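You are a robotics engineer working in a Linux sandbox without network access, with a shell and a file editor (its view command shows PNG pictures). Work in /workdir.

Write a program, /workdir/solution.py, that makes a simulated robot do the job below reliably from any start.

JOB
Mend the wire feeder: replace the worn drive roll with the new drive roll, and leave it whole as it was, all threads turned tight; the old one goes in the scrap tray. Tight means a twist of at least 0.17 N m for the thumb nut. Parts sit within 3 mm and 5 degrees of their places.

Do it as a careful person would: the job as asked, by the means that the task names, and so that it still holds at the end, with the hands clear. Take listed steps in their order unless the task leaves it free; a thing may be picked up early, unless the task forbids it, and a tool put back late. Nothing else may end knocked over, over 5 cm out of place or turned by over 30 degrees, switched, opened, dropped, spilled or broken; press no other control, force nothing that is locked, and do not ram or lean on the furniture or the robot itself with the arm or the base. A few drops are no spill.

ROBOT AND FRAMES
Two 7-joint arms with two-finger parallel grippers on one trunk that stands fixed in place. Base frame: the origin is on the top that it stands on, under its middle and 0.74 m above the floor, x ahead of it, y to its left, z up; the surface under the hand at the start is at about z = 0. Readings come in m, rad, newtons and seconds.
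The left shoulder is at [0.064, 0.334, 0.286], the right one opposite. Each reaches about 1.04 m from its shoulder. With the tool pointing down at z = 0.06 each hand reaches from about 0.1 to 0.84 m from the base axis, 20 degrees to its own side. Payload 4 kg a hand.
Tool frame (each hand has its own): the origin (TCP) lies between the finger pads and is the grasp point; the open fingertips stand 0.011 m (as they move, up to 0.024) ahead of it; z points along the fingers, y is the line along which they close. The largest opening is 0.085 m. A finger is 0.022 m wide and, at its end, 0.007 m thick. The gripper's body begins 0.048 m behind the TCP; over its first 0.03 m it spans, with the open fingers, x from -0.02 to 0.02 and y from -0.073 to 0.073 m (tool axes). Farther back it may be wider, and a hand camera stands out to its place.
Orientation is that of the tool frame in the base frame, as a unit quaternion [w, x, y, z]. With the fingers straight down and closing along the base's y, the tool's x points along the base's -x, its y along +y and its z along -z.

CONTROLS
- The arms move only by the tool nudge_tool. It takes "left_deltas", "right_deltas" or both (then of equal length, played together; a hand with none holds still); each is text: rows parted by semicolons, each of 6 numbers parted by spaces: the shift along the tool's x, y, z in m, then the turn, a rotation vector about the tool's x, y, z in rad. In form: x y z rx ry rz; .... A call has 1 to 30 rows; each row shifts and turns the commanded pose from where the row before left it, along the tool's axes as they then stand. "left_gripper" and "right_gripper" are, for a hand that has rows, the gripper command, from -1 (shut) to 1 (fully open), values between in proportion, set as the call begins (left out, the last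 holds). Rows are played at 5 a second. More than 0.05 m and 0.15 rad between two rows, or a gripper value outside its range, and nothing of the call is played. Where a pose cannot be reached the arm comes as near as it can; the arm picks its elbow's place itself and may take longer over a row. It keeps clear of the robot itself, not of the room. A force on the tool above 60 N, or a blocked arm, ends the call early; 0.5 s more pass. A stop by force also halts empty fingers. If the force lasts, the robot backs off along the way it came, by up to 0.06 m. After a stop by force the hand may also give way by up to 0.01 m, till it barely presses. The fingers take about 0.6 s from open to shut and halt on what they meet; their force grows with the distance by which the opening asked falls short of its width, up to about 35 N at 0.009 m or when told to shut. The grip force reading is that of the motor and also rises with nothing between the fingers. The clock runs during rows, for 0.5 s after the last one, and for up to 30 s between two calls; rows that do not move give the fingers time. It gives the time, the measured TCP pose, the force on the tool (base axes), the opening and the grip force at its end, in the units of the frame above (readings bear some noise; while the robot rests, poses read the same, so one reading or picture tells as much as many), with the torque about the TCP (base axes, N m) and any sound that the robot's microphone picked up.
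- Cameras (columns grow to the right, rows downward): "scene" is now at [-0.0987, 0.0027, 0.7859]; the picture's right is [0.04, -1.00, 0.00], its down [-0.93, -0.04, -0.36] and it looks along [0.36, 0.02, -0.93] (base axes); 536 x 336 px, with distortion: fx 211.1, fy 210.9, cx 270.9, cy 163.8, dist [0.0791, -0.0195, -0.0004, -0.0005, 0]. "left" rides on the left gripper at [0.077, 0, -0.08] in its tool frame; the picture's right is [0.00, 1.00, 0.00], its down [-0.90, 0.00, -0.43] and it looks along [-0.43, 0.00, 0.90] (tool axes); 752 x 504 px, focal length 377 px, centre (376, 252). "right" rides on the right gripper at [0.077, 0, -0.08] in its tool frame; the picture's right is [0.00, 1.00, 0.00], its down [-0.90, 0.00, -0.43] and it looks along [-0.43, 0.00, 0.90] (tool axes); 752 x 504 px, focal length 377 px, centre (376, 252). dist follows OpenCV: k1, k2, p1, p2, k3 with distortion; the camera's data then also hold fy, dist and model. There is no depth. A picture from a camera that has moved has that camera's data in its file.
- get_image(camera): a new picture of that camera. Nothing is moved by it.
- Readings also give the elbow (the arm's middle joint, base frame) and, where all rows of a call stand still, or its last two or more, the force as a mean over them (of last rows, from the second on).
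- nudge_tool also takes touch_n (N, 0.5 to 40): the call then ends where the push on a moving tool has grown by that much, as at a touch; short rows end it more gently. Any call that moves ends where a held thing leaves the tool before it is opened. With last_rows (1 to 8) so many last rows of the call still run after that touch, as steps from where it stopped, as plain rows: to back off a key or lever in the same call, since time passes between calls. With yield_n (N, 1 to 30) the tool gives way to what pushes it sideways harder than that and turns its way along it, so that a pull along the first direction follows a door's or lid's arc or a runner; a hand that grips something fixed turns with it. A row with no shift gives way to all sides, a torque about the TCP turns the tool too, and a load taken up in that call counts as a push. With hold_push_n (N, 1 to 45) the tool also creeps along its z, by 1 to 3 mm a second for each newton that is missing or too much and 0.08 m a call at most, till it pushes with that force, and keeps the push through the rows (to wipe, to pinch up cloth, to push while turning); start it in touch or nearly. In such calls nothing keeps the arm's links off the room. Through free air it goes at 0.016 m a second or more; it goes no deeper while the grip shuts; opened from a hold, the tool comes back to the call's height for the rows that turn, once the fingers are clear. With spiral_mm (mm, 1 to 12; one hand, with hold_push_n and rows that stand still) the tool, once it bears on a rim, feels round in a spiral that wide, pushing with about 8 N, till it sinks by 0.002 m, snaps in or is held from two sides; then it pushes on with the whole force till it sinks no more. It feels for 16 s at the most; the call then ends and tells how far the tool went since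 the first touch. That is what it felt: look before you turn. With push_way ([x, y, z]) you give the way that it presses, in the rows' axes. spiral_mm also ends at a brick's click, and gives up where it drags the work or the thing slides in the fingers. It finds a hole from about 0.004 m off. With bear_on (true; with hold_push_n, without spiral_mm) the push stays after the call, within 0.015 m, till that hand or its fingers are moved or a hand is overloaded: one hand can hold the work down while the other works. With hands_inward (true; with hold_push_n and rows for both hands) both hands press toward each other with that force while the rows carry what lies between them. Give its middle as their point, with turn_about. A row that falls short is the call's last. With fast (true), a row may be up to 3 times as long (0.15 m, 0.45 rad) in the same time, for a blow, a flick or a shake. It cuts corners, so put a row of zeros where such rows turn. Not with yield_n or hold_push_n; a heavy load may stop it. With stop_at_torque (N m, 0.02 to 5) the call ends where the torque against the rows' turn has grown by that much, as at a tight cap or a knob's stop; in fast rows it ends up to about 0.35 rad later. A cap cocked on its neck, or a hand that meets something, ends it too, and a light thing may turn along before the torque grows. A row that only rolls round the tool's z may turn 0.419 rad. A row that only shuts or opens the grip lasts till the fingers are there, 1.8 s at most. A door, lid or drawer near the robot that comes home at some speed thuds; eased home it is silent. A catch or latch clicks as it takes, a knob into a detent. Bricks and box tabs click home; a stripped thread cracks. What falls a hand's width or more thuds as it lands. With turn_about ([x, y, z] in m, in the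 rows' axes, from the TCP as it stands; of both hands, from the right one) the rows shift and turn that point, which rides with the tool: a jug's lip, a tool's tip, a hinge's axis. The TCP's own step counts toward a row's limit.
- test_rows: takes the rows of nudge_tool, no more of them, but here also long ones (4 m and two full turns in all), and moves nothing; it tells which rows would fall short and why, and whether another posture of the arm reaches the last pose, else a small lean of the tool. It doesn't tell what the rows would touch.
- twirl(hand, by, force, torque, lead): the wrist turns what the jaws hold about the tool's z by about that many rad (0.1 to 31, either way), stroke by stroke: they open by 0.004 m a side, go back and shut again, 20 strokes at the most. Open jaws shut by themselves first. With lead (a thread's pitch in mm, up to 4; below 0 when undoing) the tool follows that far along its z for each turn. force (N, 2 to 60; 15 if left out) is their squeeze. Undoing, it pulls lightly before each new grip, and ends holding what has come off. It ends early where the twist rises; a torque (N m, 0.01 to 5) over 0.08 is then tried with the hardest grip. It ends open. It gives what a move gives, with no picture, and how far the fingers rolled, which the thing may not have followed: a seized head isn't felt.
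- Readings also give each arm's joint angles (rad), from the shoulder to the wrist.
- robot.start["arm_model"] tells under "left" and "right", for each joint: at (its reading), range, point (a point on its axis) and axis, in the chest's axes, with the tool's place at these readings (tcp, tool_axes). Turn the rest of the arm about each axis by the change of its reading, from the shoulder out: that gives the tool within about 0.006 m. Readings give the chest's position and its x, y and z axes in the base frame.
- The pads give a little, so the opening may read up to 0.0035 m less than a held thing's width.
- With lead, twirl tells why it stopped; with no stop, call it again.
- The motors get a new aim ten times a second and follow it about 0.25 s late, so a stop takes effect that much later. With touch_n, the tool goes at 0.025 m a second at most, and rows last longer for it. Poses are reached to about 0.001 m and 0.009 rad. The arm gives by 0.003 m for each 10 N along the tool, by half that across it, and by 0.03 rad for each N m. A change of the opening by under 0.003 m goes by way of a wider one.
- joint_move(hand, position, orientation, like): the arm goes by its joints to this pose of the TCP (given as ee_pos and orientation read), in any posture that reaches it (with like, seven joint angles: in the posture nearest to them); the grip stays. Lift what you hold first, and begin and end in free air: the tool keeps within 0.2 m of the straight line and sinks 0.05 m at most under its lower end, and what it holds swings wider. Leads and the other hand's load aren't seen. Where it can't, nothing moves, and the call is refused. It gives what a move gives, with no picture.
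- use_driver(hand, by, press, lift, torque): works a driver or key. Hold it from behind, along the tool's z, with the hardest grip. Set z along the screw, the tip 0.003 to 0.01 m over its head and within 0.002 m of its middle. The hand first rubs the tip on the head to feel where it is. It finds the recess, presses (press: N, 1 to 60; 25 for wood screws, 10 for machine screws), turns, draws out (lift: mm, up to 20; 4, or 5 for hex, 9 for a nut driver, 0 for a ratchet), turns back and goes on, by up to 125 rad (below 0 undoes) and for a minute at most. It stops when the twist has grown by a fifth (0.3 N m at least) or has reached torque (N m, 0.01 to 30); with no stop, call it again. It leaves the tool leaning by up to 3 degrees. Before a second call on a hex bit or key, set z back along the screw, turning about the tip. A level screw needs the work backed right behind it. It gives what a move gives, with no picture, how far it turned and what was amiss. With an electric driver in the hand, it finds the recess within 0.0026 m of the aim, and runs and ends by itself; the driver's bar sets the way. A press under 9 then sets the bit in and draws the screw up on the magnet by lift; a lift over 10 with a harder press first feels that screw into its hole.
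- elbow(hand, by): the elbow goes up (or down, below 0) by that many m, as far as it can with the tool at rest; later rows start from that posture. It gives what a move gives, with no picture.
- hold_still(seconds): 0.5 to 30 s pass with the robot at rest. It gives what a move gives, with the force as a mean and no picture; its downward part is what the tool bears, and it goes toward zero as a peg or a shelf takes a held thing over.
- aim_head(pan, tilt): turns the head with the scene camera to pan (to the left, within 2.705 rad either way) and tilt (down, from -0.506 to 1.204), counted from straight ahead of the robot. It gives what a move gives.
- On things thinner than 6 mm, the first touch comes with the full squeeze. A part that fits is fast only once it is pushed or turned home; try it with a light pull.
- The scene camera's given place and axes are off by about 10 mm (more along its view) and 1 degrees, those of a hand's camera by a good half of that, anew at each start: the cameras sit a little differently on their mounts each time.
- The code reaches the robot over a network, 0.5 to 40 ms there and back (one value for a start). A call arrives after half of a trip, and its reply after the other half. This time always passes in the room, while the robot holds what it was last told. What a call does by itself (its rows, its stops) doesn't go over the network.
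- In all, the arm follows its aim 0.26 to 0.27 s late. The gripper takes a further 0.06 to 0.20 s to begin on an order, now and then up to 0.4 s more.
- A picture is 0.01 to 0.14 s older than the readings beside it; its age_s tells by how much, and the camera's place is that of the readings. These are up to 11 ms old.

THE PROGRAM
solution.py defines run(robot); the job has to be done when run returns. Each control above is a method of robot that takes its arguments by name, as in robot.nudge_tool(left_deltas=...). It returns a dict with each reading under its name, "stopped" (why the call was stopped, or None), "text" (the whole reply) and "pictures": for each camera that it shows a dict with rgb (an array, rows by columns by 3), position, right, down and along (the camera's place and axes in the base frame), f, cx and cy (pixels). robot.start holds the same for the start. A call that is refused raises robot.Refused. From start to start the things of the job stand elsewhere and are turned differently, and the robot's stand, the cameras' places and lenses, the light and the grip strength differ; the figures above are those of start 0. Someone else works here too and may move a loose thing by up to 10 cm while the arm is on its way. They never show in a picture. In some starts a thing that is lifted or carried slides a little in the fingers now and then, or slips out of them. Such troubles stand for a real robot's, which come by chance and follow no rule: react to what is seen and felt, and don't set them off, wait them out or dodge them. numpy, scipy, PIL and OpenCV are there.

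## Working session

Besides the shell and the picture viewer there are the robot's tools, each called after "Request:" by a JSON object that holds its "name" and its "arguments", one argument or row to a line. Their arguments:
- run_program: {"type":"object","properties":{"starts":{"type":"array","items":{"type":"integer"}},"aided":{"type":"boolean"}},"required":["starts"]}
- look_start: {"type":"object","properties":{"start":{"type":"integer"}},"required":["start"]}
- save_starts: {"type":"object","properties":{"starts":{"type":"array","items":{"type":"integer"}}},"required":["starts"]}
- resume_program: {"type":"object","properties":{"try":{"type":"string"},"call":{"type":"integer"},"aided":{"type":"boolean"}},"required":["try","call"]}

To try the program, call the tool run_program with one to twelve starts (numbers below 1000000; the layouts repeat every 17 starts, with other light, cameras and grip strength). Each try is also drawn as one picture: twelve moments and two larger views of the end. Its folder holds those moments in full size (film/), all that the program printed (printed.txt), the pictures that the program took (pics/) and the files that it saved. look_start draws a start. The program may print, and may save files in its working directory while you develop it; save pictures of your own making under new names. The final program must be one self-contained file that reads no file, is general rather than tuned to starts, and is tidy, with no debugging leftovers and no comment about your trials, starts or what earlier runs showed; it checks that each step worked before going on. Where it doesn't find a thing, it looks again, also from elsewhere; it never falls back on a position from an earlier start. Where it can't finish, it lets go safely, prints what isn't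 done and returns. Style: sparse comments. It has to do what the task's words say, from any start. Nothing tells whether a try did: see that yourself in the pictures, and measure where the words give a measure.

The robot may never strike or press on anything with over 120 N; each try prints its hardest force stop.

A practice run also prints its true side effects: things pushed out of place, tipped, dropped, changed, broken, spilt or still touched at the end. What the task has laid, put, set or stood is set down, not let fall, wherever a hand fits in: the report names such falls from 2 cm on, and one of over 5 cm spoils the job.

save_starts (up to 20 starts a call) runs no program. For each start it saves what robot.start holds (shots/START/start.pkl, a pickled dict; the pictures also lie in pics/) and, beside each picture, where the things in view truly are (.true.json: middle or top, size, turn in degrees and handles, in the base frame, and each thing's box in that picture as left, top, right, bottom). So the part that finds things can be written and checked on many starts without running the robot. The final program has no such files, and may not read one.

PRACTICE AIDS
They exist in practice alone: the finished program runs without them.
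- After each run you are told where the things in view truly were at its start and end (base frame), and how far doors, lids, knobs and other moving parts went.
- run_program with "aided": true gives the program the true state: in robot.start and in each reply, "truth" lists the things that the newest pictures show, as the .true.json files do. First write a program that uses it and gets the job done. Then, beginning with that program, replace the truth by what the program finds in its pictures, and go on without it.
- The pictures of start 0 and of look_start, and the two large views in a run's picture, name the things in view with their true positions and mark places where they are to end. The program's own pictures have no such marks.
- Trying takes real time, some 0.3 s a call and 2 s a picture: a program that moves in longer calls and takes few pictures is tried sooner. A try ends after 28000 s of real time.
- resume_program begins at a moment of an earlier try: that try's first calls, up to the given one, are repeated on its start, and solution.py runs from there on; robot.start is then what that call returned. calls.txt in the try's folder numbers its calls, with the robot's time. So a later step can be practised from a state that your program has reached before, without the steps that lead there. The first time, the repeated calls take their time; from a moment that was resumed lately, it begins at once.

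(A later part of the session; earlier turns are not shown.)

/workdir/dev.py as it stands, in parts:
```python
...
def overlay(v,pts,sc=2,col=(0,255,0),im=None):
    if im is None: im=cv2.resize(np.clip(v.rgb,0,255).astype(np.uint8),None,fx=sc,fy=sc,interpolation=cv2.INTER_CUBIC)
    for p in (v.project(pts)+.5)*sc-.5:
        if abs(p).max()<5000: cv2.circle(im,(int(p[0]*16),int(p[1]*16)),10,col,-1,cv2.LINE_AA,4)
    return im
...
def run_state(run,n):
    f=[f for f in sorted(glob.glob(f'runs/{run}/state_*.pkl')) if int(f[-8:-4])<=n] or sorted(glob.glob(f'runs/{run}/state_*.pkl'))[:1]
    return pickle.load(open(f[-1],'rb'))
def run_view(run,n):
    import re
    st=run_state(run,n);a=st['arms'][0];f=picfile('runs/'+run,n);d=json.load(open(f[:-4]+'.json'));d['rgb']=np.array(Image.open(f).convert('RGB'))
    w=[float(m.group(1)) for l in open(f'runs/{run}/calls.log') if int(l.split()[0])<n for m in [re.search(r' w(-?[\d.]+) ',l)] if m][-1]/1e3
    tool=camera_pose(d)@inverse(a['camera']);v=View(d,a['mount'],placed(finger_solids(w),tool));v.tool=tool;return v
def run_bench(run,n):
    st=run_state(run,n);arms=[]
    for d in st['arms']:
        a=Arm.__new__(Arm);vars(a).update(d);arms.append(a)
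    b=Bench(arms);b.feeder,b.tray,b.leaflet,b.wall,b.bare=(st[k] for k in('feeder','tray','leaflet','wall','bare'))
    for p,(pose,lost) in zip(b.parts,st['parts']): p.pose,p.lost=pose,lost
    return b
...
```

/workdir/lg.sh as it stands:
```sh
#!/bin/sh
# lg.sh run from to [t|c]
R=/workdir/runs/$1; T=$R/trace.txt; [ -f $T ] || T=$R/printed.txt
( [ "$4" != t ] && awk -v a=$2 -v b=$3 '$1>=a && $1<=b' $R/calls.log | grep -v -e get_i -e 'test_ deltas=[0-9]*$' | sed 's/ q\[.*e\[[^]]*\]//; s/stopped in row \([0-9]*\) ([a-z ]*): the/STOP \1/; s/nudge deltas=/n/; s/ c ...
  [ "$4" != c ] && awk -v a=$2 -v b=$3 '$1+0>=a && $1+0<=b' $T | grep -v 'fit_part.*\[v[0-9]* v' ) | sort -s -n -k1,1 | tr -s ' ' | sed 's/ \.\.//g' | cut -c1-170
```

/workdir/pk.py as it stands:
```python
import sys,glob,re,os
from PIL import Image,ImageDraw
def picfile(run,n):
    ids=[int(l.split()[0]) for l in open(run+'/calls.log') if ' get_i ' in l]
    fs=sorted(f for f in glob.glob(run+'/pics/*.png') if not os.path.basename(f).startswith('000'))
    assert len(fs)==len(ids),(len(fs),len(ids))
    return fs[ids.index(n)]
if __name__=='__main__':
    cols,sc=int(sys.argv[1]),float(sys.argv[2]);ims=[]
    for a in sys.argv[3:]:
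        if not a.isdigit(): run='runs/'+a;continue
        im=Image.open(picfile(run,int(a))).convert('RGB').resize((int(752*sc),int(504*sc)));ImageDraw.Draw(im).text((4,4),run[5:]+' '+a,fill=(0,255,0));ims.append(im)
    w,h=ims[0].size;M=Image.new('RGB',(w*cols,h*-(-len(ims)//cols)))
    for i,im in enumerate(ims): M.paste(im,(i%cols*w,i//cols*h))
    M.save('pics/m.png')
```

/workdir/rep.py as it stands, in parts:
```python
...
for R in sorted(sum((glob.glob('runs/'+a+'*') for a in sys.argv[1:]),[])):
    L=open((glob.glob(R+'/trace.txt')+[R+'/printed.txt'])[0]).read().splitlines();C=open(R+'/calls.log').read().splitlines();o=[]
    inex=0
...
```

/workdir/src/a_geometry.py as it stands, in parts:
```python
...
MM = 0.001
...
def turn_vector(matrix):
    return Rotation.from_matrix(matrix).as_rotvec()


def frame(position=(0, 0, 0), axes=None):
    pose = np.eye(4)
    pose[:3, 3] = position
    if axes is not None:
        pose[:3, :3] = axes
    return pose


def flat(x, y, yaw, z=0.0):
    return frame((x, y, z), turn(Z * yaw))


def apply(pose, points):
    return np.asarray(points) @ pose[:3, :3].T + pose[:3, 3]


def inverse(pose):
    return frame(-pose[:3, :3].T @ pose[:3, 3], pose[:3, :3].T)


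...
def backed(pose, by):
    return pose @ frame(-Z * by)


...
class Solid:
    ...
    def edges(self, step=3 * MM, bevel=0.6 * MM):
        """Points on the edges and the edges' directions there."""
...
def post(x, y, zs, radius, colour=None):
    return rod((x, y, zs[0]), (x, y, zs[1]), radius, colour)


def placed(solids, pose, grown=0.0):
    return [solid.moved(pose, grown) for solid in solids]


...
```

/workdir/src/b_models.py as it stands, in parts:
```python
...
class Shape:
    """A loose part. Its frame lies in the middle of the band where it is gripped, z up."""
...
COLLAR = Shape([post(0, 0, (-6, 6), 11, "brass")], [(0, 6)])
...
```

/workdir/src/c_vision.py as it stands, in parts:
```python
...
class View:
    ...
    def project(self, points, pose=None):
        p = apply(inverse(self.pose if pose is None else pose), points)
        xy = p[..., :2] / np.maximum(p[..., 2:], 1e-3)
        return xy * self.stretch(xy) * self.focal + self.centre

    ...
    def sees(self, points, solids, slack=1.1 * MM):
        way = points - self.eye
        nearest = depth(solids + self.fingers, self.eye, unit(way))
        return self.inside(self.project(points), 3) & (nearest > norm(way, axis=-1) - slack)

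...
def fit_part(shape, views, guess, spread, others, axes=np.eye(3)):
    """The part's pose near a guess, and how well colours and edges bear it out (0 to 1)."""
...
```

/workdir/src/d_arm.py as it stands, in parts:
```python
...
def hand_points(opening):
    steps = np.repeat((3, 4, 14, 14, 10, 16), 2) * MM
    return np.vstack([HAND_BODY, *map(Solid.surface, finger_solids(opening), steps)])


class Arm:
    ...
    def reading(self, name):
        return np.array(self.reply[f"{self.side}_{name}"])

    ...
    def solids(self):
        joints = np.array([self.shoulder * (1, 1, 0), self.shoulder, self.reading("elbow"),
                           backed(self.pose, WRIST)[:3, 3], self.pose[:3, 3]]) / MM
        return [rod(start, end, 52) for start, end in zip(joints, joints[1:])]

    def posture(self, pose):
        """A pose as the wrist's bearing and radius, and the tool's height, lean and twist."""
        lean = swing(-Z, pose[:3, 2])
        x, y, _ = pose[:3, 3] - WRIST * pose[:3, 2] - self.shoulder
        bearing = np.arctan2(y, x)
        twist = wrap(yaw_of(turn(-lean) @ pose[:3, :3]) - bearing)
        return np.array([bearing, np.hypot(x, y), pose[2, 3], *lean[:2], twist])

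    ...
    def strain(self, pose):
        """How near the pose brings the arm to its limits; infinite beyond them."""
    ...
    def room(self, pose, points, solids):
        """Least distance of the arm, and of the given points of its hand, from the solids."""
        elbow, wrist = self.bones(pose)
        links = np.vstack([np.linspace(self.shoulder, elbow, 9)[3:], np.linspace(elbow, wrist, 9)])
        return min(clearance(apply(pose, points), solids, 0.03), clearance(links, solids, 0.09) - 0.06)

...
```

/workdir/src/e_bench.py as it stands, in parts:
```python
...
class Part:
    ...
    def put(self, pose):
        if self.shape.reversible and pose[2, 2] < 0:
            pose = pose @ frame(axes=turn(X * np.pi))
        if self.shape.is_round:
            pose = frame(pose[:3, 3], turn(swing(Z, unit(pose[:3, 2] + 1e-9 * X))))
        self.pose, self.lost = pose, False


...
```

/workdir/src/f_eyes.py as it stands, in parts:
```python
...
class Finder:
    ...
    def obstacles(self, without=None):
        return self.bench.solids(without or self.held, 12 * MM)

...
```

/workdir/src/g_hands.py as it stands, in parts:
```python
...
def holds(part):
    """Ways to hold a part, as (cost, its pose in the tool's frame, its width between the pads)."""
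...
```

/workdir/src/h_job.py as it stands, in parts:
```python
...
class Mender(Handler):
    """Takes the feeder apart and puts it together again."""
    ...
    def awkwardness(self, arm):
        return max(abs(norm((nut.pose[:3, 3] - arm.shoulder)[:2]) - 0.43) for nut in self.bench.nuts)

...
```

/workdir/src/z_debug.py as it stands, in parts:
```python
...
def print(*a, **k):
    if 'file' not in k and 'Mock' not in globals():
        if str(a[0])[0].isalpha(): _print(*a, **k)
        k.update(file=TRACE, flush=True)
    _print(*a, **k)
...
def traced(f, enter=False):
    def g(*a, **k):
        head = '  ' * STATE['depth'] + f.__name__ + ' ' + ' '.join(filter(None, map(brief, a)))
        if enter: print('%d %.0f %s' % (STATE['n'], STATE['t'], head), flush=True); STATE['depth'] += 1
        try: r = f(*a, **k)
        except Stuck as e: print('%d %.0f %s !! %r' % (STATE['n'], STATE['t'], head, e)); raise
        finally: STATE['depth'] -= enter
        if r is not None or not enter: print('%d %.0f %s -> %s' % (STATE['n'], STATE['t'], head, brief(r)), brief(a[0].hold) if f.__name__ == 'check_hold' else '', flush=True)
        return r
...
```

View /workdir/pics/m.png

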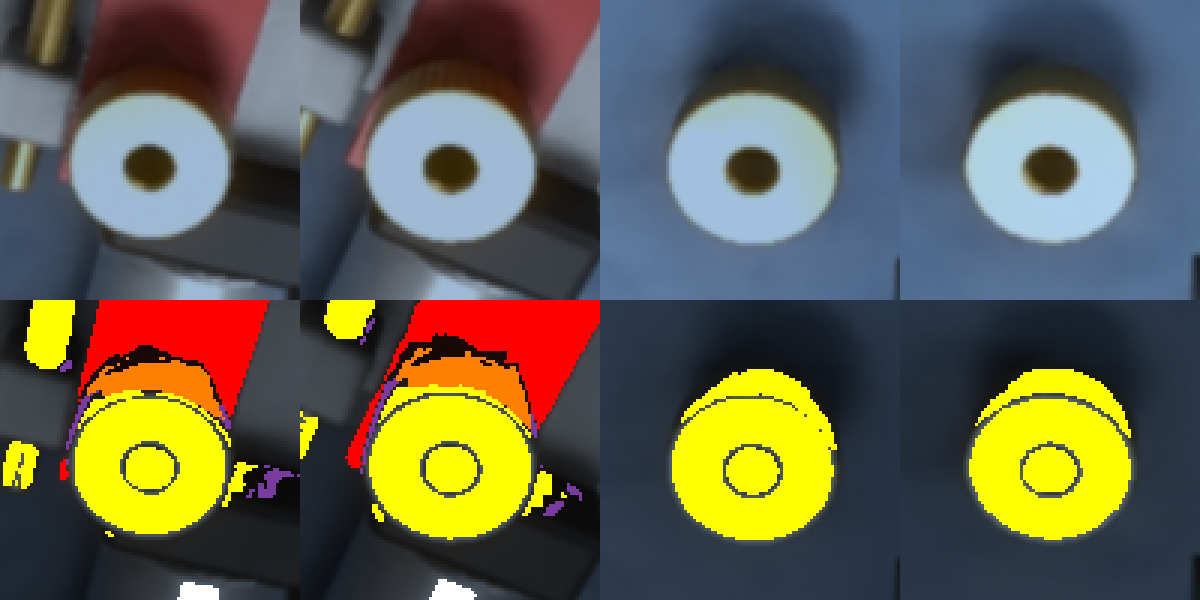

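```bash
cd /workdir && cat > t_nut.py <<'EOF'
from dev import *
import re
for R in sorted(sum((glob.glob('runs/'+a+'*') for a in sys.argv[1:]),[])):
    L=open((glob.glob(R+'/trace.txt')+[R+'/printed.txt'])[0]).read().splitlines();C=open(R+'/calls.log').read().splitlines()
    if not glob.glob(R+'/state*'): continue
    F=run_state(R[5:],9999)['feeder']
    for l in L:
        if 'check_hold' in l: h=l
        if re.search(r'screw_on \w+ thumb nut$',l):
            n=int(l.split()[0]);s=apply(F,(.055 if 'first' in l else -.055,0,.0876))*1e3;hz=[float(x) for x in h[h.index('<')+1:].split()[:3]];o=''
            for c in C[int(h.split()[0]):n+8]:
                if 'gripper' in c: break
                p=np.array(re.search(r'p\[([^]]*)\]',c).group(1).split(),float)-s-(0,0,hz[2]);f=eval(re.search(r'F(\[[^]]*\])',c).group(1))
                k='T' if 'touch' in c else 'S' if 'spiral' in c else 'R' if 'torque' in c else 'm'
                if k=='m' and 'T' not in o: o=''
                o+=' %s(%.1f %.1f %.1f|%.0f %.0f)'%(k,*p,np.hypot(*f[:2]),f[2])
            print(R[-2:],hz[:2],o)
EOF
python3 t_nut.py 014 015;  python3 pk.py 3 0.8 015_start20 363 376 015_start24 226 231 015_start25 214 015_start23 85
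```

```text
18 [-0.1, -0.4]  m(0.5 -0.8 14.0|0 -1) T(-0.4 -1.0 4.2|2 0) m(-0.4 -1.0 4.2|2 3) R(0.7 -1.1 3.6|1 0)
18 [-0.9, -0.6]  m(1.6 0.1 12.5|0 -1) T(0.9 -0.7 5.0|1 -0) m(0.9 -0.7 5.0|4 2) R(-1.0 -1.2 4.3|5 2)
19 [-0.6, -0.6]  m(0.8 -1.1 13.5|0 -1) T(0.6 -0.7 5.8|1 -1) m(0.6 -0.7 5.8|2 3) R(1.0 -0.6 5.5|4 1)
19 [-0.3, 0.0]  m(-0.3 -0.3 13.5|0 -1) T(0.5 -0.7 6.7|3 -0) m(0.5 -0.7 6.7|4 1) R(0.3 -0.6 6.2|4 0)
20 [-0.5, -0.4]  m(1.1 0.2 13.8|0 -0) T(2.8 0.7 8.2|1 0) T(2.5 0.7 8.2|1 1) S(0.3 0.1 5.3|1 7) T(0.3 0.1 5.3|1 0) m(0.3 0.1 5.3|2 3) R(1.0 0.9 4.6|2 3)
20 [-1.2, -0.0]  m(0.6 0.0 12.9|0 -0) T(1.5 1.0 7.3|3 -0) m(2.7 0.6 7.9|2 5) R(3.8 0.4 8.6|1 3)
21 [-0.1, 0.8]  m(-0.5 0.0 14.0|0 -1) T(-0.5 0.6 6.9|1 -0) m(-0.6 0.6 6.9|2 2) R(-0.7 -0.1 6.3|1 0)
21 [0.6, 0.8]  m(-0.9 -0.4 13.2|0 -1) T(-1.4 -0.6 5.7|0 -0) m(-1.4 -0.6 5.7|2 4) R(0.0 0.4 5.0|5 4)
22 [0.6, 0.5]  m(-1.6 0.6 13.9|0 -1) T(-0.1 0.3 7.2|1 1) m(-0.1 0.3 7.2|1 3) R(1.3 0.5 6.6|4 2)
22 [-0.1, 0.2]  m(-0.1 0.8 12.9|0 -1) T(0.1 0.4 6.5|0 -0) m(0.2 0.4 6.5|0 2) R(1.4 0.7 5.9|2 2)
25 [-0.4, -0.2]  m(0.4 -0.2 13.5|0 -1) T(0.3 -0.3 5.6|1 0) m(0.3 -0.3 5.6|3 3) R(1.1 -0.0 5.0|3 0)
25 [0.4, -0.4]  m(0.1 -0.3 14.0|0 -1) T(-0.3 -0.6 5.6|0 0) m(-0.3 -0.6 5.6|1 2) R(1.8 -0.1 5.0|4 2)
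26 [0.0, 0.6]  m(-0.5 0.3 13.3|0 -1) T(-0.5 0.4 6.0|0 -1) m(-0.6 0.4 6.0|3 3) R(-0.3 0.6 5.2|2 0)
26 [-0.0, 0.6]  m(-0.6 0.1 13.5|0 -1) T(-0.3 0.4 6.2|0 -0) m(-0.3 0.4 6.2|0 2) R(-1.1 0.6 5.6|3 3)
27 [-0.7, -0.3]  m(0.6 -0.8 13.2|0 -1) T(0.6 -0.2 6.4|1 -1) m(0.5 -0.2 5.2|1 -1) R(1.1 -0.3 4.7|1 -2)
27 [0.0, -0.1]  m(0.2 -0.1 13.5|0 -1) T(0.4 -0.2 6.7|0 -0) m(0.4 -0.1 6.7|2 1) R(1.0 -0.1 5.7|4 1)
```

View /workdir/pics/m.png

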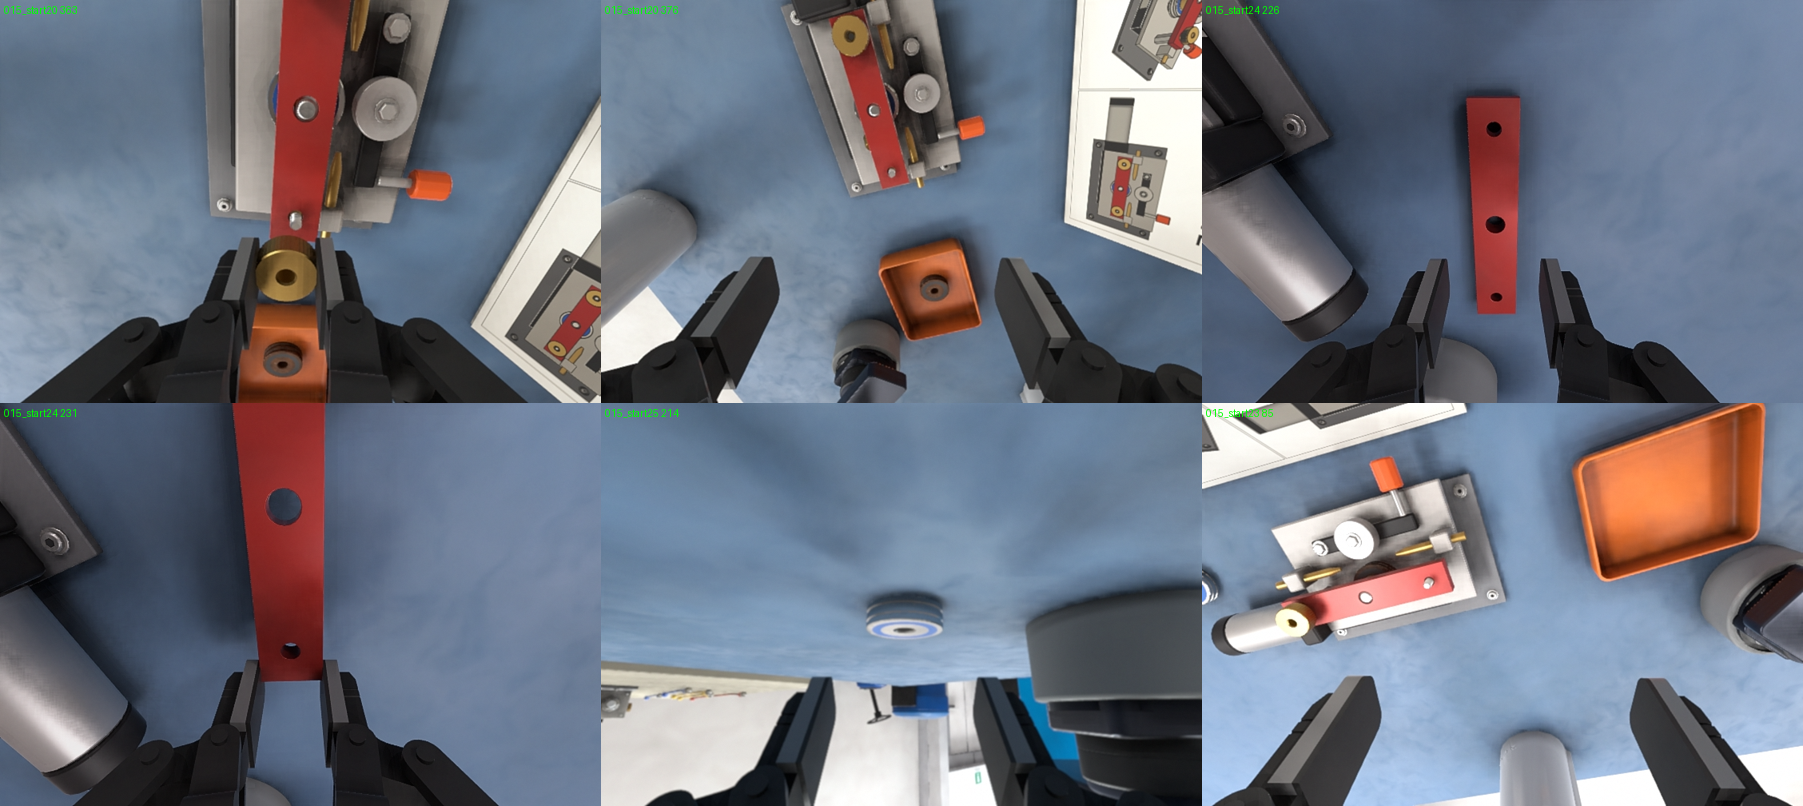

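```bash
cd /workdir && head -12 runs/015_start23/calls.log | cut -c1-200; sed -n 80,85p runs/015_start23/calls.log | cut -c1-200; ./lg.sh 015_start24 223 231 c; ./lg.sh 015_start27 230 243; cat >> dev.py <<'EOF'
class Fake:
    class Refused(Exception): pass
    def test_rows(s,**k): return {'text':'every row is in reach'}
def run_mender(run,n):
    M=Mender.__new__(Mender);M.bench=run_bench(run,n);M.held=M.hold=None;M.hints=[];M.robot=Fake()
    for a in M.bench.arms: a.robot=M.robot;a.raise_elbow=lambda:None;a.go=lambda *x,**k:None
    return M
EOF
cat > t1.py <<'EOF'
from dev import *
for run,n,pn,pose in (('015_start23',81,1,None),('015_start24',222,2,flat(.0401,-.2285,np.radians(113.6),.005))):
    M=run_mender(run,n);b=M.bench;p=b.parts[pn];a=M.arm
    if pose is not None: p.put(pose)
    print(run,a.side,a.shoulder,[M.awkwardness(x) for x in b.arms],b.arms[1].posture(b.arms[1].pose),b.arms[1].reading('elbow'),a.posture(a.aim))
    sol=M.obstacles(p);rs=[]
    for c,h,w in sorted(holds(p),key=lambda x:x[0])[:60]:
        g=p.pose@inverse(h);pts=hand_points(w+.014)
        r=[a.room(backed(g,.05),pts,[s]) for s in sol];rs.append((round(c,1),round(a.strain(g),1),round(a.room(g,pts,sol)*1e3),round(min(r)*1e3),int(np.argmin(r))))
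    print([tuple(map(float,x)) for x in rs[::3]])
EOF
python3 t1.py
```

```text
1 1.1 aim_h pan=0.339 tilt=1.13 p[421.5 438.9 292.3] F[-1.0, -0.1, 0.3] M0.0 w85.1 q[ 0.6 0.3 1.2 1.7 -0.3 1.3 -2.5] e[0.17 0.27 0.68]
2 1.1 get_i camera=scene
3 1.1 test_ deltas=8
4 12.3 nudge deltas=10 p[ 384. -173.8 358. ] F[-0.07, -0.35, -0.27] M0.01 w85.1 q[ 0.6 0.1 0.2 1.6 -0. 1.5 2. ] e[ 0.1 -0.31 0.71]
5 13.7 elbow hand=left by=0.02 p[421.5 439. 292.3] F[0.3, 0.1, 0.1] M0.02 w85.1 q[ 0.5 0.2 1. 1.7 -0.2 1.3 -2.6] e[0.16 0.29 0.69]
6 13.7 test_ deltas=29
7 20.4 nudge deltas=30 gripper=1 p[431.8 110.9 249.8] F[-0.15, -0.3, 0.24] M-0.02 w85.1 q[ 0.5 0.6 -0. 1.3 0. 1.6 -0. ] e[0.26 0.23 0.64]
8 21.3 nudge deltas=2 gripper=1 p[431.8 110.9 250. ] F[-0.15, 0.23, 0.25] M-0.03 w85.1 q[ 0.5 0.6 -0. 1.3 0. 1.6 -0. ] e[0.26 0.23 0.64]
9 21.3 get_i camera=left
10 21.3 test_ deltas=17
11 26.4 nudge deltas=19 p[332.1 159.8 160.5] F[0.16, -0.16, 0.05] M0.0 w85.1 q[ 0.8 0.2 0.4 2.1 -0.1 0.8 -1.9] e[0.13 0.25 0.69]
12 26.4 get_i camera=left
80 195.5 nudge deltas=6 p[ 249.3 -142.6 77.9] F[0.12, 0.21, -0.02] M-0.02 w37.4 q[ 1.8 1. 1.1 1.6 -0.9 1.1 -0.5] e[-0.01 -0.02 0.52]
81 195.5 get_i camera=left
82 199.8 elbow hand=left by=0.0791 p[ 249.4 -142.9 78.1] F[0.2, 0.0, -1.0] M-0.01 w37.4 q[ 1.4 0.7 0.4 1.6 -0.4 0.9 -0.9] e[0.11 0.05 0.59]
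83 199.8 test_ deltas=10
84 233.6 nudge deltas=13 gripper=1 p[249.4 80.1 229.1] F[-0.24, 0.35, -0.05] M0.03 w85.3 q[ 1.1 0.1 0.2 2. -0. 1. 0.2] e[0.09 0.29 0.7 ]
85 233.6 get_i camera=left
224 489.3 n30 gripper=-0.0588 p[ 12.1 -160.4 116. ] F[0.1, -0.9, 0.0] M-0.02 w40.5
225 490.9 n5 gripper=-0.0588 p[ 11.4 -160.1 76.9] F[-0.06, -0.19, -0.48] M-0.02 w40.5
227 492.6 n4 p[ 11.9 -160.7 46.9] F[-0.18, 0.01, -0.45] M-0.04 w40.5
228 494.4 n6 touch_n=4 p[ 11.2 -160.1 25. ] F[0.0, -0.1, -0.2] M-0.01 w40.5
229 495.5 n2 gripper=-1 p[ 11.1 -160.1 25.2] F[-0.02, 0.07, 0.27] M0.02 w26.0
230 497.8 n9 touch_n=5 p[ 11.2 -159.8 50.7] F[0.0, -0.6, 0.0] M0.01 w26.0
230 492 fit_part blue40 [v230] <261.0 -162.7 48.0 y-45.1 t0.0> -> [<261.2 -162.8 47.5 y-45.1 t0.0> 0.911] 
230 492 is_seated new roll v230 -> True 
230 492 take collar
232 498.8 n17 gripper=-0.153 p[ 201. -251.5 76.7] F[0.24, -0.36, -0.58] M0.03 w35.7
232 499 hover_over collar -> [<0.0 0.0 19.2 y-20.0 t180.0> 0.022 0.036] 
233 499 fit_part brass22 [v233] <199.2 -250.6 6.0 y0.0 t0.0> -> [<199.2 -250.6 6.0 y0.0 t0.0> 0] 
233 499 find collar
235 501.8 n8 gripper=1 p[ 217.6 -262.1 165.5] F[0.24, 0.08, 0.46] M0.0 w85.1
236 502 look_at (199 -251 6) 0.26 [] collar -> v236 
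236 502 clues collar v236 -> [(114 -286 11)] 
236 502 examine collar (114 -286 11)
238 508.7 n28 gripper=1 p[ 165.3 -220.1 72.6] F[-0.06, -0.12, -0.31] M0.04 w85.1
239 509 look_at (114 -286 11) 0.183 [] collar -> v239 
239 509 clues collar v239 -> [(113 -285 11)] 
239 509 fit_part brass22 [v239] <110.1 -285.8 6.0 y0.0 t0.0> -> [<111.0 -285.3 6.0 y0.0 t0.0> 0.89] 
239 509 fit_part brass22 [v239] <110.1 -285.8 6.0 y30.0 t0.0> -> [<111.0 -285.3 6.0 y30.0 t0.0> 0.89] 
239 509 examine collar (114 -286 11) -> True 
241 537.0 n30 gripper=-0.153 p[ 130.5 -268.7 74.6] F[-0.1, -0.6, 0.5] M-0.03 w36.6
242 538.4 n4 gripper=-0.153 p[ 130.6 -268.2 74.2] F[-0.01, 0.13, 0.06] M0.0 w36.6
242 538 hover_over collar -> [<5.0 0.0 22.3 y42.8 t155.0> 0.022 0.036] 
243 538 fit_part brass22 [v243] <111.0 -285.3 6.0 y0.0 t0.0> -> [<111.3 -285.6 6.0 y0.0 t0.0> 0.897] 
015_start23 left [0.06 0.33 0.29] [np.float64(0.09397783982641383), np.float64(0.1858472784973096)] [ 0.45  0.36  0.36  0.   -0.    2.01] [ 0.1  -0.31  0.71] [-1.19  0.51  0.08 -0.    0.    1.19]
[(0.0, 0.2, 4.0, 30.0, 0.0), (0.0, 0.2, 6.0, 30.0, 0.0), (0.0, 0.5, 4.0, 30.0, 0.0), (0.0, 1.1, 4.0, 30.0, 0.0), (0.0, inf, 4.0, 30.0, 0.0), (0.0, 1.0, 4.0, 30.0, 0.0), (0.0, 0.3, 4.0, 30.0, 0.0), (0.0, 0.2, 4.0, 30.0, 0.0), (0.0, 0.2, 4.0, 30.0, 0.0), (0.0, 0.2, 4.0, 30.0, 0.0), (0.0, 0.6, 6.0, 30.0, 0.0), (0.0, 0.1, 4.0, 30.0, 0.0), (2.4, 0.1, 8.0, 30.0, 0.0), (2.4, 0.2, 9.0, 30.0, 0.0), (2.4, 0.5, 8.0, 30.0, 0.0), (2.4, 1.1, 8.0, 30.0, 0.0), (2.4, inf, 8.0, 30.0, 0.0), (2.4, 1.0, 8.0, 30.0, 0.0), (2.4, 0.3, 8.0, 30.0, 0.0), (2.4, 0.2, 8.0, 30.0, 0.0)]
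015_start24 left [0.06 0.33 0.29] [np.float64(0.032312058584335224), np.float64(0.1035266779073179)] [-1.81  0.36  0.36 -0.   -0.   -1.98] [ 0.08 -0.39  0.7 ] [-1.27  0.55  0.14 -0.   -0.   -1.09]
[(0.0, inf, -3.0, 4.0, 5.0), (1.3, 0.2, -48.0, -48.0, 5.0), (6.6, 0.5, -81.0, -84.0, 6.0), (7.8, inf, -81.0, -84.0, 6.0), (8.0, inf, 2.0, 8.0, 5.0), (8.0, 0.2, -44.0, -44.0, 5.0), (8.1, 1.8, -68.0, -62.0, 6.0), (9.3, inf, -7.0, -1.0, 5.0), (9.4, inf, -26.0, -41.0, 3.0), (9.4, 0.4, -26.0, -41.0, 3.0), (9.6, inf, -77.0, -81.0, 6.0), (9.6, 0.5, -77.0, -81.0, 6.0), (10.8, inf, 1.0, 18.0, 3.0), (10.8, inf, -84.0, -86.0, 6.0), (10.8, 0.2, -26.0, -13.0, 5.0), (11.1, inf, -22.0, -37.0, 3.0), (11.1, inf, -65.0, -62.0, 6.0), (11.1, 0.4, -29.0, -44.0, 3.0), (12.4, inf, -70.0, -63.0, 6.0), (12.4, 1.8, -70.0, -63.0, 6.0)]
```

```bash
cd /workdir && cat > t2.py <<'EOF'
from dev import *
import re
D=[];W=[]
for R in sorted(glob.glob('runs/01[245]*')):
    L=open((glob.glob(R+'/trace.txt')+[R+'/printed.txt'])[0]).read().splitlines()
    for l,nx,nx2 in zip(L,L[1:],L[2:]):
        if 'fit_part brass22' in l and 'check_hold' in nx and 'take' in nx2:
            n=int(l.split()[0]);g=np.array(l[l.index('<')+1:].split()[:3],float)/1e3
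            if float(nx.split('t')[-1][:-1])<170: continue
            b=run_bench(R[5:],n);D.append((run_view(R[5:],n),frame(g),b.solids(b.collar)))
    wall=run_state(R[5:],0)['wall']
    e=np.array([m.group(1).split() for l in open(R+'/calls.log') for m in [re.search(r' e\[([^]]*)\]',l)] if m],float)
    W.append((R[-2:],round(-apply(inverse(wall),e)[:,1].max(),2),e[:,2].min()))
print([(a,float(b),float(c)) for a,b,c in W],len(D))
ims=[]
for v,g,o in D[::3][:6]:
    x,y=v.project(g[:3,3]).astype(int);p=apply(g,COLLAR.edges[0]);im=overlay(v,p[v.sees(p,placed(COLLAR.solids,g))],4);ims.append(im[(y-45)*4:(y+45)*4,(x-38)*4:(x+38)*4])
Image.fromarray(np.hstack(ims)).save('pics/m.png')
for ro,rh in ((11,6),(10.8,6),(10.6,6),(10.8,5.5),(10.6,5.5),(10.4,5.5)):
    S=Shape([post(0,0,(-6,6),ro,'brass')],[(0,rh)]);E=[]
    for v,g,o in D:
        p,m=fit_part(S,[v],g,np.array((0.3, 0.3, 4, 0, 100, 0))*MM,o,v.tool[:3,:3]);E.append([*((p-g)[:3,3]@v.tool[:3,:3]*1e3),np.degrees(turn_vector(p[:3,:3])@v.tool[:3,1]),m])
    print(ro,rh,np.mean(E,0),np.std(E,0))
EOF
export OMP_NUM_THREADS=1; time python3 t2.py; python3 -c "
import pickle;s=pickle.load(open('/workdir/shots/0/start.pkl','rb'));print(s['arm_model']['left']['range'])"
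```

```text
[('17', 0.35, 0.4), ('18', 0.25, 0.4), ('19', 0.19, 0.42), ('20', 0.36, 0.55), ('20', 0.36, 0.44), ('21', 0.29, 0.57), ('22', 0.23, 0.43), ('23', 0.28, 0.49), ('24', 0.19, 0.42), ('25', 0.12, 0.44), ('26', 0.34, 0.41), ('27', 0.21, 0.4)] 23
11 6 [-0.16  0.13  1.29  0.96  0.82] [0.3  0.42 5.93 1.72 0.18]
10.8 6 [-0.01  0.16  1.11  0.02  0.84] [0.16 0.43 5.87 1.61 0.18]
10.6 6 [-0.01  0.16  0.92 -0.66  0.82] [0.34 0.41 5.38 1.77 0.18]
10.8 5.5 [0.06 0.14 0.92 0.19 0.8 ] [0.29 0.45 5.91 2.2  0.17]
10.6 5.5 [ 0.11  0.14  0.7  -1.27  0.77] [0.41 0.39 5.42 2.13 0.17]
10.4 5.5 [ 0.35  0.24  0.24 -2.46  0.75] [0.64 0.39 5.5  2.44 0.17]
[[-3.05433, 3.05433], [-2.19911, 2.19911], [-3.05433, 3.05433], [0.03491, 2.53073], [-3.05433, 3.05433], [-2.04204, 2.04204], [-3.05433, 3.05433]]
real	0m29.120s
user	0m28.828s
sys	0m0.348s
```

View /workdir/pics/m.png

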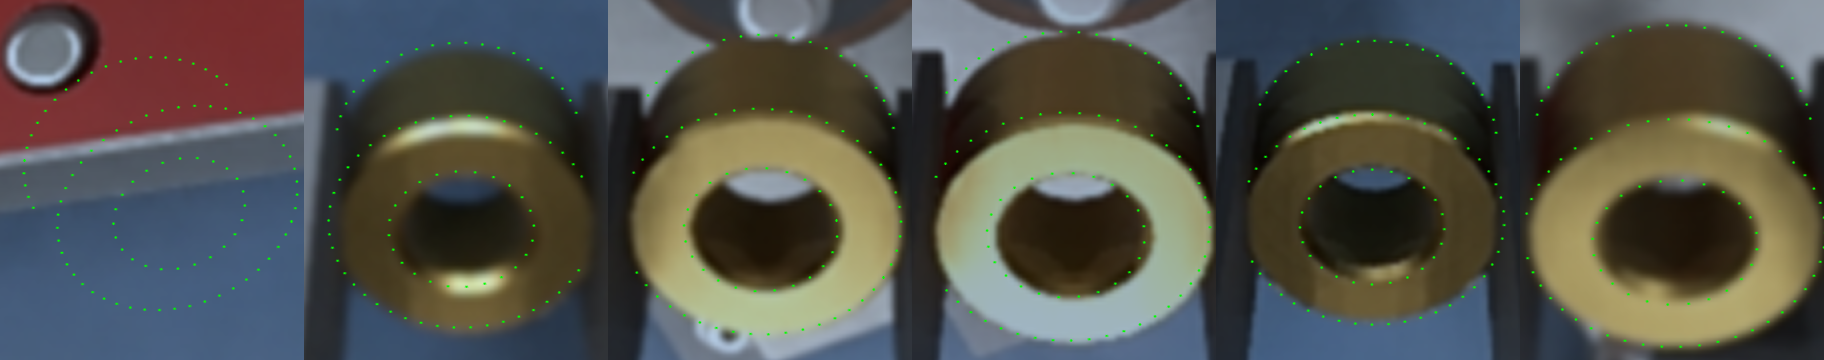

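```bash
cd /workdir && ls && wc -l src/*.py && cat build.sh && cat src/a_geometry.py src/b_models.py
```

```text
__pycache__
build.sh
calls.log
col.py
cond.py
dev.py
dump.py
e.py
lg.sh
lib0.py
m1.log
m2.log
mock.py
mont.py
pics
pk.py
rep.py
runs
shots
sm.py
solution.py
src
start0
sub.py
t1.py
t2.py
t_cal.py
t_crop.py
t_dim.py
t_f.py
t_fit.py
t_lay.py
t_m2.py
t_map.py
t_mast.py
t_nut.py
t_ov.py
t_plan.py
t_scene.py
tri.py
  206 src/a_geometry.py
   94 src/b_models.py
  345 src/c_vision.py
  213 src/d_arm.py
   90 src/e_bench.py
  203 src/f_eyes.py
  204 src/g_hands.py
  326 src/h_job.py
   68 src/z_debug.py
 1749 total
#!/bin/sh
cd /workdir
if [ "$1" = final ]; then cat src/[a-y]_*.py | python3 -c "import sys;sys.stdout.write(sys.stdin.read().rstrip()+'\n')" > solution.py; else cat src/[a-y]_*.py src/z_debug.py > solution.py; fi
python3 -m py_compile solution.py && wc -l solution.py
"""Replace the drive roll of a wire feeder, working from camera pictures and touch."""

from functools import partial
from itertools import product

import cv2
import numpy as np
from scipy import ndimage
from scipy.optimize import least_squares
from scipy.spatial.transform import Rotation

MM = 0.001
X, Y, Z = np.eye(3)
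norm = np.linalg.norm


class Stuck(Exception):
    """A step cannot be done."""


class Slipped(Stuck):
    """The held part has left the fingers."""


# ---------------------------------------------------------------- geometry

def turn(vector):
    return Rotation.from_rotvec(vector).as_matrix()


def turn_vector(matrix):
    return Rotation.from_matrix(matrix).as_rotvec()


def frame(position=(0, 0, 0), axes=None):
    pose = np.eye(4)
    pose[:3, 3] = position
    if axes is not None:
        pose[:3, :3] = axes
    return pose


def flat(x, y, yaw, z=0.0):
    return frame((x, y, z), turn(Z * yaw))


def apply(pose, points):
    return np.asarray(points) @ pose[:3, :3].T + pose[:3, 3]


def inverse(pose):
    return frame(-pose[:3, :3].T @ pose[:3, 3], pose[:3, :3].T)


def raised(pose, by):
    return frame(Z * by) @ pose


def backed(pose, by):
    return pose @ frame(-Z * by)


def apart(pose, other):
    return norm(pose[:3, 3] - other[:3, 3])


def unit(vector):
    return vector / np.maximum(norm(vector, axis=-1, keepdims=True), 1e-12)


def wrap(angle):
    return (angle + np.pi) % (2 * np.pi) - np.pi


def yaw_of(pose):
    return np.arctan2(pose[1, 0], pose[0, 0])


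def tilt_of(pose):
    return np.arccos(np.clip(pose[2, 2], -1, 1))


def swing(start, end):
    """Shortest turn vector from one direction to another."""
    axis = np.cross(start, end)
    return unit(axis) * np.arctan2(norm(axis), start @ end)


def grid(*axes):
    return np.stack(np.meshgrid(*axes, indexing="ij"), -1).reshape(-1, len(axes))


def circle(radius, z, count=48, x=0.0):
    angle = np.arange(count) * 2 * np.pi / count
    out = np.c_[np.cos(angle), np.sin(angle), np.zeros(count)]
    return out * radius + (x, 0, z), np.cross(Z, out)


class Solid:
    """A box, or a cylinder about its own z, given by its pose and half sizes."""

    def __init__(self, pose, half, is_round=False, colour=None):
        self.pose, self.half = pose, np.asarray(half, float)
        self.is_round, self.colour = is_round, colour

    def moved(self, pose, grown=0.0):
        return Solid(pose @ self.pose, self.half + grown, self.is_round, self.colour)

    def local(self, points):
        return (points - self.pose[:3, 3]) @ self.pose[:3, :3]

    def distance(self, points):
        p = self.local(points)
        gap = np.abs(p) - self.half
        if self.is_round:
            gap = np.c_[np.hypot(p[:, 0], p[:, 1]) - self.half[0], gap[:, 2]]
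        return norm(np.maximum(gap, 0), axis=1) + np.minimum(gap.max(1), 0)

    def hit(self, eye, rays):
        """Distance along each ray to the surface; infinite where it misses."""
        o, d = self.local(eye), rays @ self.pose[:3, :3] + 1e-12
        near, far = -np.inf, np.inf
        for i in (2,) if self.is_round else (0, 1, 2):
            middle, span = -o[..., i] / d[..., i], self.half[i] / np.abs(d[..., i])
            near, far = np.maximum(near, middle - span), np.minimum(far, middle + span)
        if self.is_round:
            a = d[..., 0] ** 2 + d[..., 1] ** 2
            b = o[..., 0] * d[..., 0] + o[..., 1] * d[..., 1]
            root = b * b - a * (o[..., 0] ** 2 + o[..., 1] ** 2 - self.half[0] ** 2)
            span = np.sqrt(np.maximum(root, 0))
            near, far = np.maximum(near, (-b - span) / a), np.minimum(far, (span - b) / a)
        return np.where((near < far) & (near > 0), near, np.inf)

    def surface(self, step):
        p = grid(*(np.linspace(-1, 1, int(np.ceil(2 * h / step)) + 1) for h in self.half))
        p = p[np.abs(p).max(1) > 0.999]
        if self.is_round:
            p[:, :2] = unit(p[:, :2]) * np.abs(p[:, :2]).max(1, keepdims=True)
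        return apply(self.pose, p * self.half)

    def edges(self, step=3 * MM, bevel=0.6 * MM):
        """Points on the edges and the edges' directions there."""
        if self.is_round:
            lines = [circle(self.half[0], side * (self.half[2] - bevel)) for side in (-1, 1)]
        else:
            lines = []
            for i, h in enumerate(self.half):
                along = np.linspace(-h, h, int(2 * h / step) + 2)[1:-1]
                points = grid(*(along if j == i else (-k, k) for j, k in enumerate(self.half)))
                lines.append((points, np.tile(np.eye(3)[i], (len(points), 1))))
        points, ways = map(np.vstack, zip(*lines))
        return apply(self.pose, points), ways @ self.pose[:3, :3].T


def box(xs, ys, zs, colour=None):
    ends = np.array([xs, ys, zs]) * MM
    return Solid(frame(ends.mean(1)), np.ptp(ends, axis=1) / 2, colour=colour)


def rod(start, end, radius, colour=None):
    start, end = np.array(start) * MM, np.array(end) * MM
    pose = frame((start + end) / 2, turn(swing(Z, unit(end - start))))
    return Solid(pose, (radius * MM, radius * MM, norm(end - start) / 2), True, colour)


def post(x, y, zs, radius, colour=None):
    return rod((x, y, zs[0]), (x, y, zs[1]), radius, colour)


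def placed(solids, pose, grown=0.0):
    return [solid.moved(pose, grown) for solid in solids]


def depth(solids, eye, rays):
    nearest = np.full(rays.shape[:-1], np.inf)
    for solid in solids:
        nearest = np.minimum(nearest, solid.hit(eye, rays))
    return nearest


def clearance(points, solids, enough=0.08):
    """Least distance of the points from the solids, counted up to `enough`."""
    low, high = points.min(0), points.max(0)
    least = enough
    for solid in solids:
        reach = np.abs(solid.pose[:3, :3]) @ solid.half + max(least, 0)
        middle = solid.pose[:3, 3]
        if (middle - reach < high).all() and (middle + reach > low).all():
            least = min(least, solid.distance(points).min())
    return least


def anneal(score, spread, rounds=12, count=120):
    """Maximise a batched score of an offset vector by sampling ever more narrowly."""
    rng = np.random.default_rng(0)
    spread = np.asarray(spread, float)
    best, shape = np.zeros(len(spread)), np.eye(len(spread))
    for _ in range(rounds):
        trials = np.vstack([best, rng.multivariate_normal(best, shape, count)])
        scores = score(trials * spread)
        order = np.argsort(-scores)
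        elite = trials[order[:count // 6]] - best
        best, shape = trials[order[0]], 0.3 * shape + 0.7 * elite.T @ elite / len(elite)
    return best * spread, scores[order[0]]


# ---------------------------------------------------------------- shapes (mm)

# The feeder's frame: origin on the bench under the shaft, x along the bridge, y toward the idler.
BASE_PLATE = box((-100, 100), (-65, 65), (0, 4))
TOP_PLATE = box((-78, 78), (-40, 68), (27, 33))
IDLER = post(0, 42, (42, 54), 15)
KNOB = rod((43, 68, 41), (43, 92, 41), 8, "orange")
MOTOR = rod((-186, -22, 25), (-96, -22, 25), 21)
PINS = [post(0, 0, (42, 76.5), 5), post(-55, 0, (66.5, 86), 3), post(55, 0, (66.5, 86), 3)]
FEEDER = [
    BASE_PLATE, TOP_PLATE, IDLER, KNOB, MOTOR, *PINS,
    box((-76, 48), (-46, 20), (4, 27)),
    box((-96, -76), (-46, 0), (2, 50)),
    box((-43, 48), (35.5, 48.5), (33, 42)),
    rod((43, 48, 41), (43, 68, 41), 2.5),
    post(0, 0, (33, 42), 10), post(0, 42, (54, 59), 5), post(-37, 42, (42, 47), 6),
    *(post(x, y, (4, 9), 6) for x, y in product((-88, 88), (-53, 53))),
    *(post(55 * s, 0, (33, 66.5), 8) for s in (-1, 1)),
    *(box((60 * s, 76 * s), (14, 29), (33, 56)) for s in (-1, 1)),
    *(rod((26 * s, 21, 48), (88 * s, 21, 48), 3.2, "brass") for s in (-1, 1)),
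]
TRAY_FLOOR = 4 * MM
TRAY = [
    box((-70, 70), (-55, 55), (0, 4), "orange"),
    *(box((66 * s, 70 * s), (-55, 55), (0, 30), "orange") for s in (-1, 1)),
    *(box((-70, 70), (51 * s, 55 * s), (0, 30), "orange") for s in (-1, 1)),
]
# The leaflet's frame lies in the middle of its lower front edge; the sheet leans back along y.
SHEET = frame(axes=turn(X * 1.10))
LEAFLET = [box((-210, 210), (0, 297), (-4, 0)).moved(SHEET),
           box((-210, 210), (70, 135), (0, 135)), box((-210, 210), (130, 195), (0, 260))]
WALL = [box((-1500, 1500), (0, 500), (-100, 1500))]
TABLE = box((-2000, 2000), (-2000, 2000), (-500, 0))
MAST = [post(0, 0, (0, 70), 50), box((-110, 78), (-26, 26), (0, 107)),
        rod((5, 0, 100), (-150, 0, 750), 25)]


class Shape:
    """A loose part. Its frame lies in the middle of the band where it is gripped, z up."""

    def __init__(self, solids, holes, ring=None):
        self.solids, self.colour = solids, solids[0].colour
        self.is_round = solids[0].is_round
        self.holes = np.array(holes) * MM
        self.ring = ring and np.array(ring) * MM
        self.width, self.band = 2 * solids[0].half[1], solids[0].half[2]
        self.points = np.vstack([solid.surface(4 * MM) for solid in solids])
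        self.foot = -self.points[:, 2].min()
        self.radius = norm(self.points, axis=1).max()
        self.reversible = len(solids) == 1
        marks = list(self.holes) + [(0, r * MM) for r in ring or ()]
        lines = [solid.edges() for solid in solids]
        lines += [circle(r, z, 24 if r < 8 * MM else 48, x)
                  for x, r in marks for z in (self.band, -self.foot)]
        self.edges = tuple(map(np.vstack, zip(*lines)))

    def coloured(self, points):
        """Whether the surface has the part's telling colour at these points."""
        if self.ring is None:
            return np.ones(points.shape[:-1], bool)
        radius = np.hypot(points[..., 0], points[..., 1])
        on_ring = (radius > self.ring[0]) & (radius < self.ring[1])
        return on_ring if self.colour == "blue" else ~on_ring


NUT = Shape([post(0, 0, (-5.6, 5.6), 12.35, "brass"), post(0, 0, (-11.1, -5.6), 7.2, "brass")],
            [(0, 4)])
BRIDGE = Shape([box((-70, 70), (-13, 13), (-5, 5), "red")], [(-55, 3.8), (0, 5.5), (55, 3.8)])
COLLAR = Shape([post(0, 0, (-6, 6), 11, "brass")], [(0, 6)])
NEW_ROLL = Shape([post(0, 0, (-6, 6), 20, "blue")], [(0, 5.8)], ring=(12.5, 17))
WORN_ROLL = Shape([post(0, 0, (-6, 6), 20, "rust")], [(0, 5.5)], ring=(12.5, 17))


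def finger_length(opening):
    """How far the fingertips stand ahead of the TCP."""
    return np.interp(opening / MM, (0, 25, 40, 50, 60, 72, 85),
                     (23.9, 23.8, 22.5, 21.0, 18.9, 15.6, 11.0)) * MM


def finger_solids(opening):
    half, tip = opening / 2 / MM, finger_length(opening) / MM
    sizes = ((11, 0, 7, 0, 38), (9, 0, 13.5, 6, 45), (20, 1, 17, 39, 62), (14, 1, 26, 43, 62),
             (14, 1, 38, 47, 62), (20, 0, 46, 58, 95))
    return [box((-x, x), (s * (half + inner), s * (half + outer)), (tip - back, tip - front))
            for x, inner, outer, front, back in sizes for s in (-1, 1)]


WRIST = 0.309
HAND_BODY = np.vstack([solid.surface(20 * MM) for solid in (
    box((-38, 38), (-64, 64), (-142, -75)),
    box((35, 98), (-25, 25), (-110, -72)),
    post(0, 0, (-350, -142), 48))])
```

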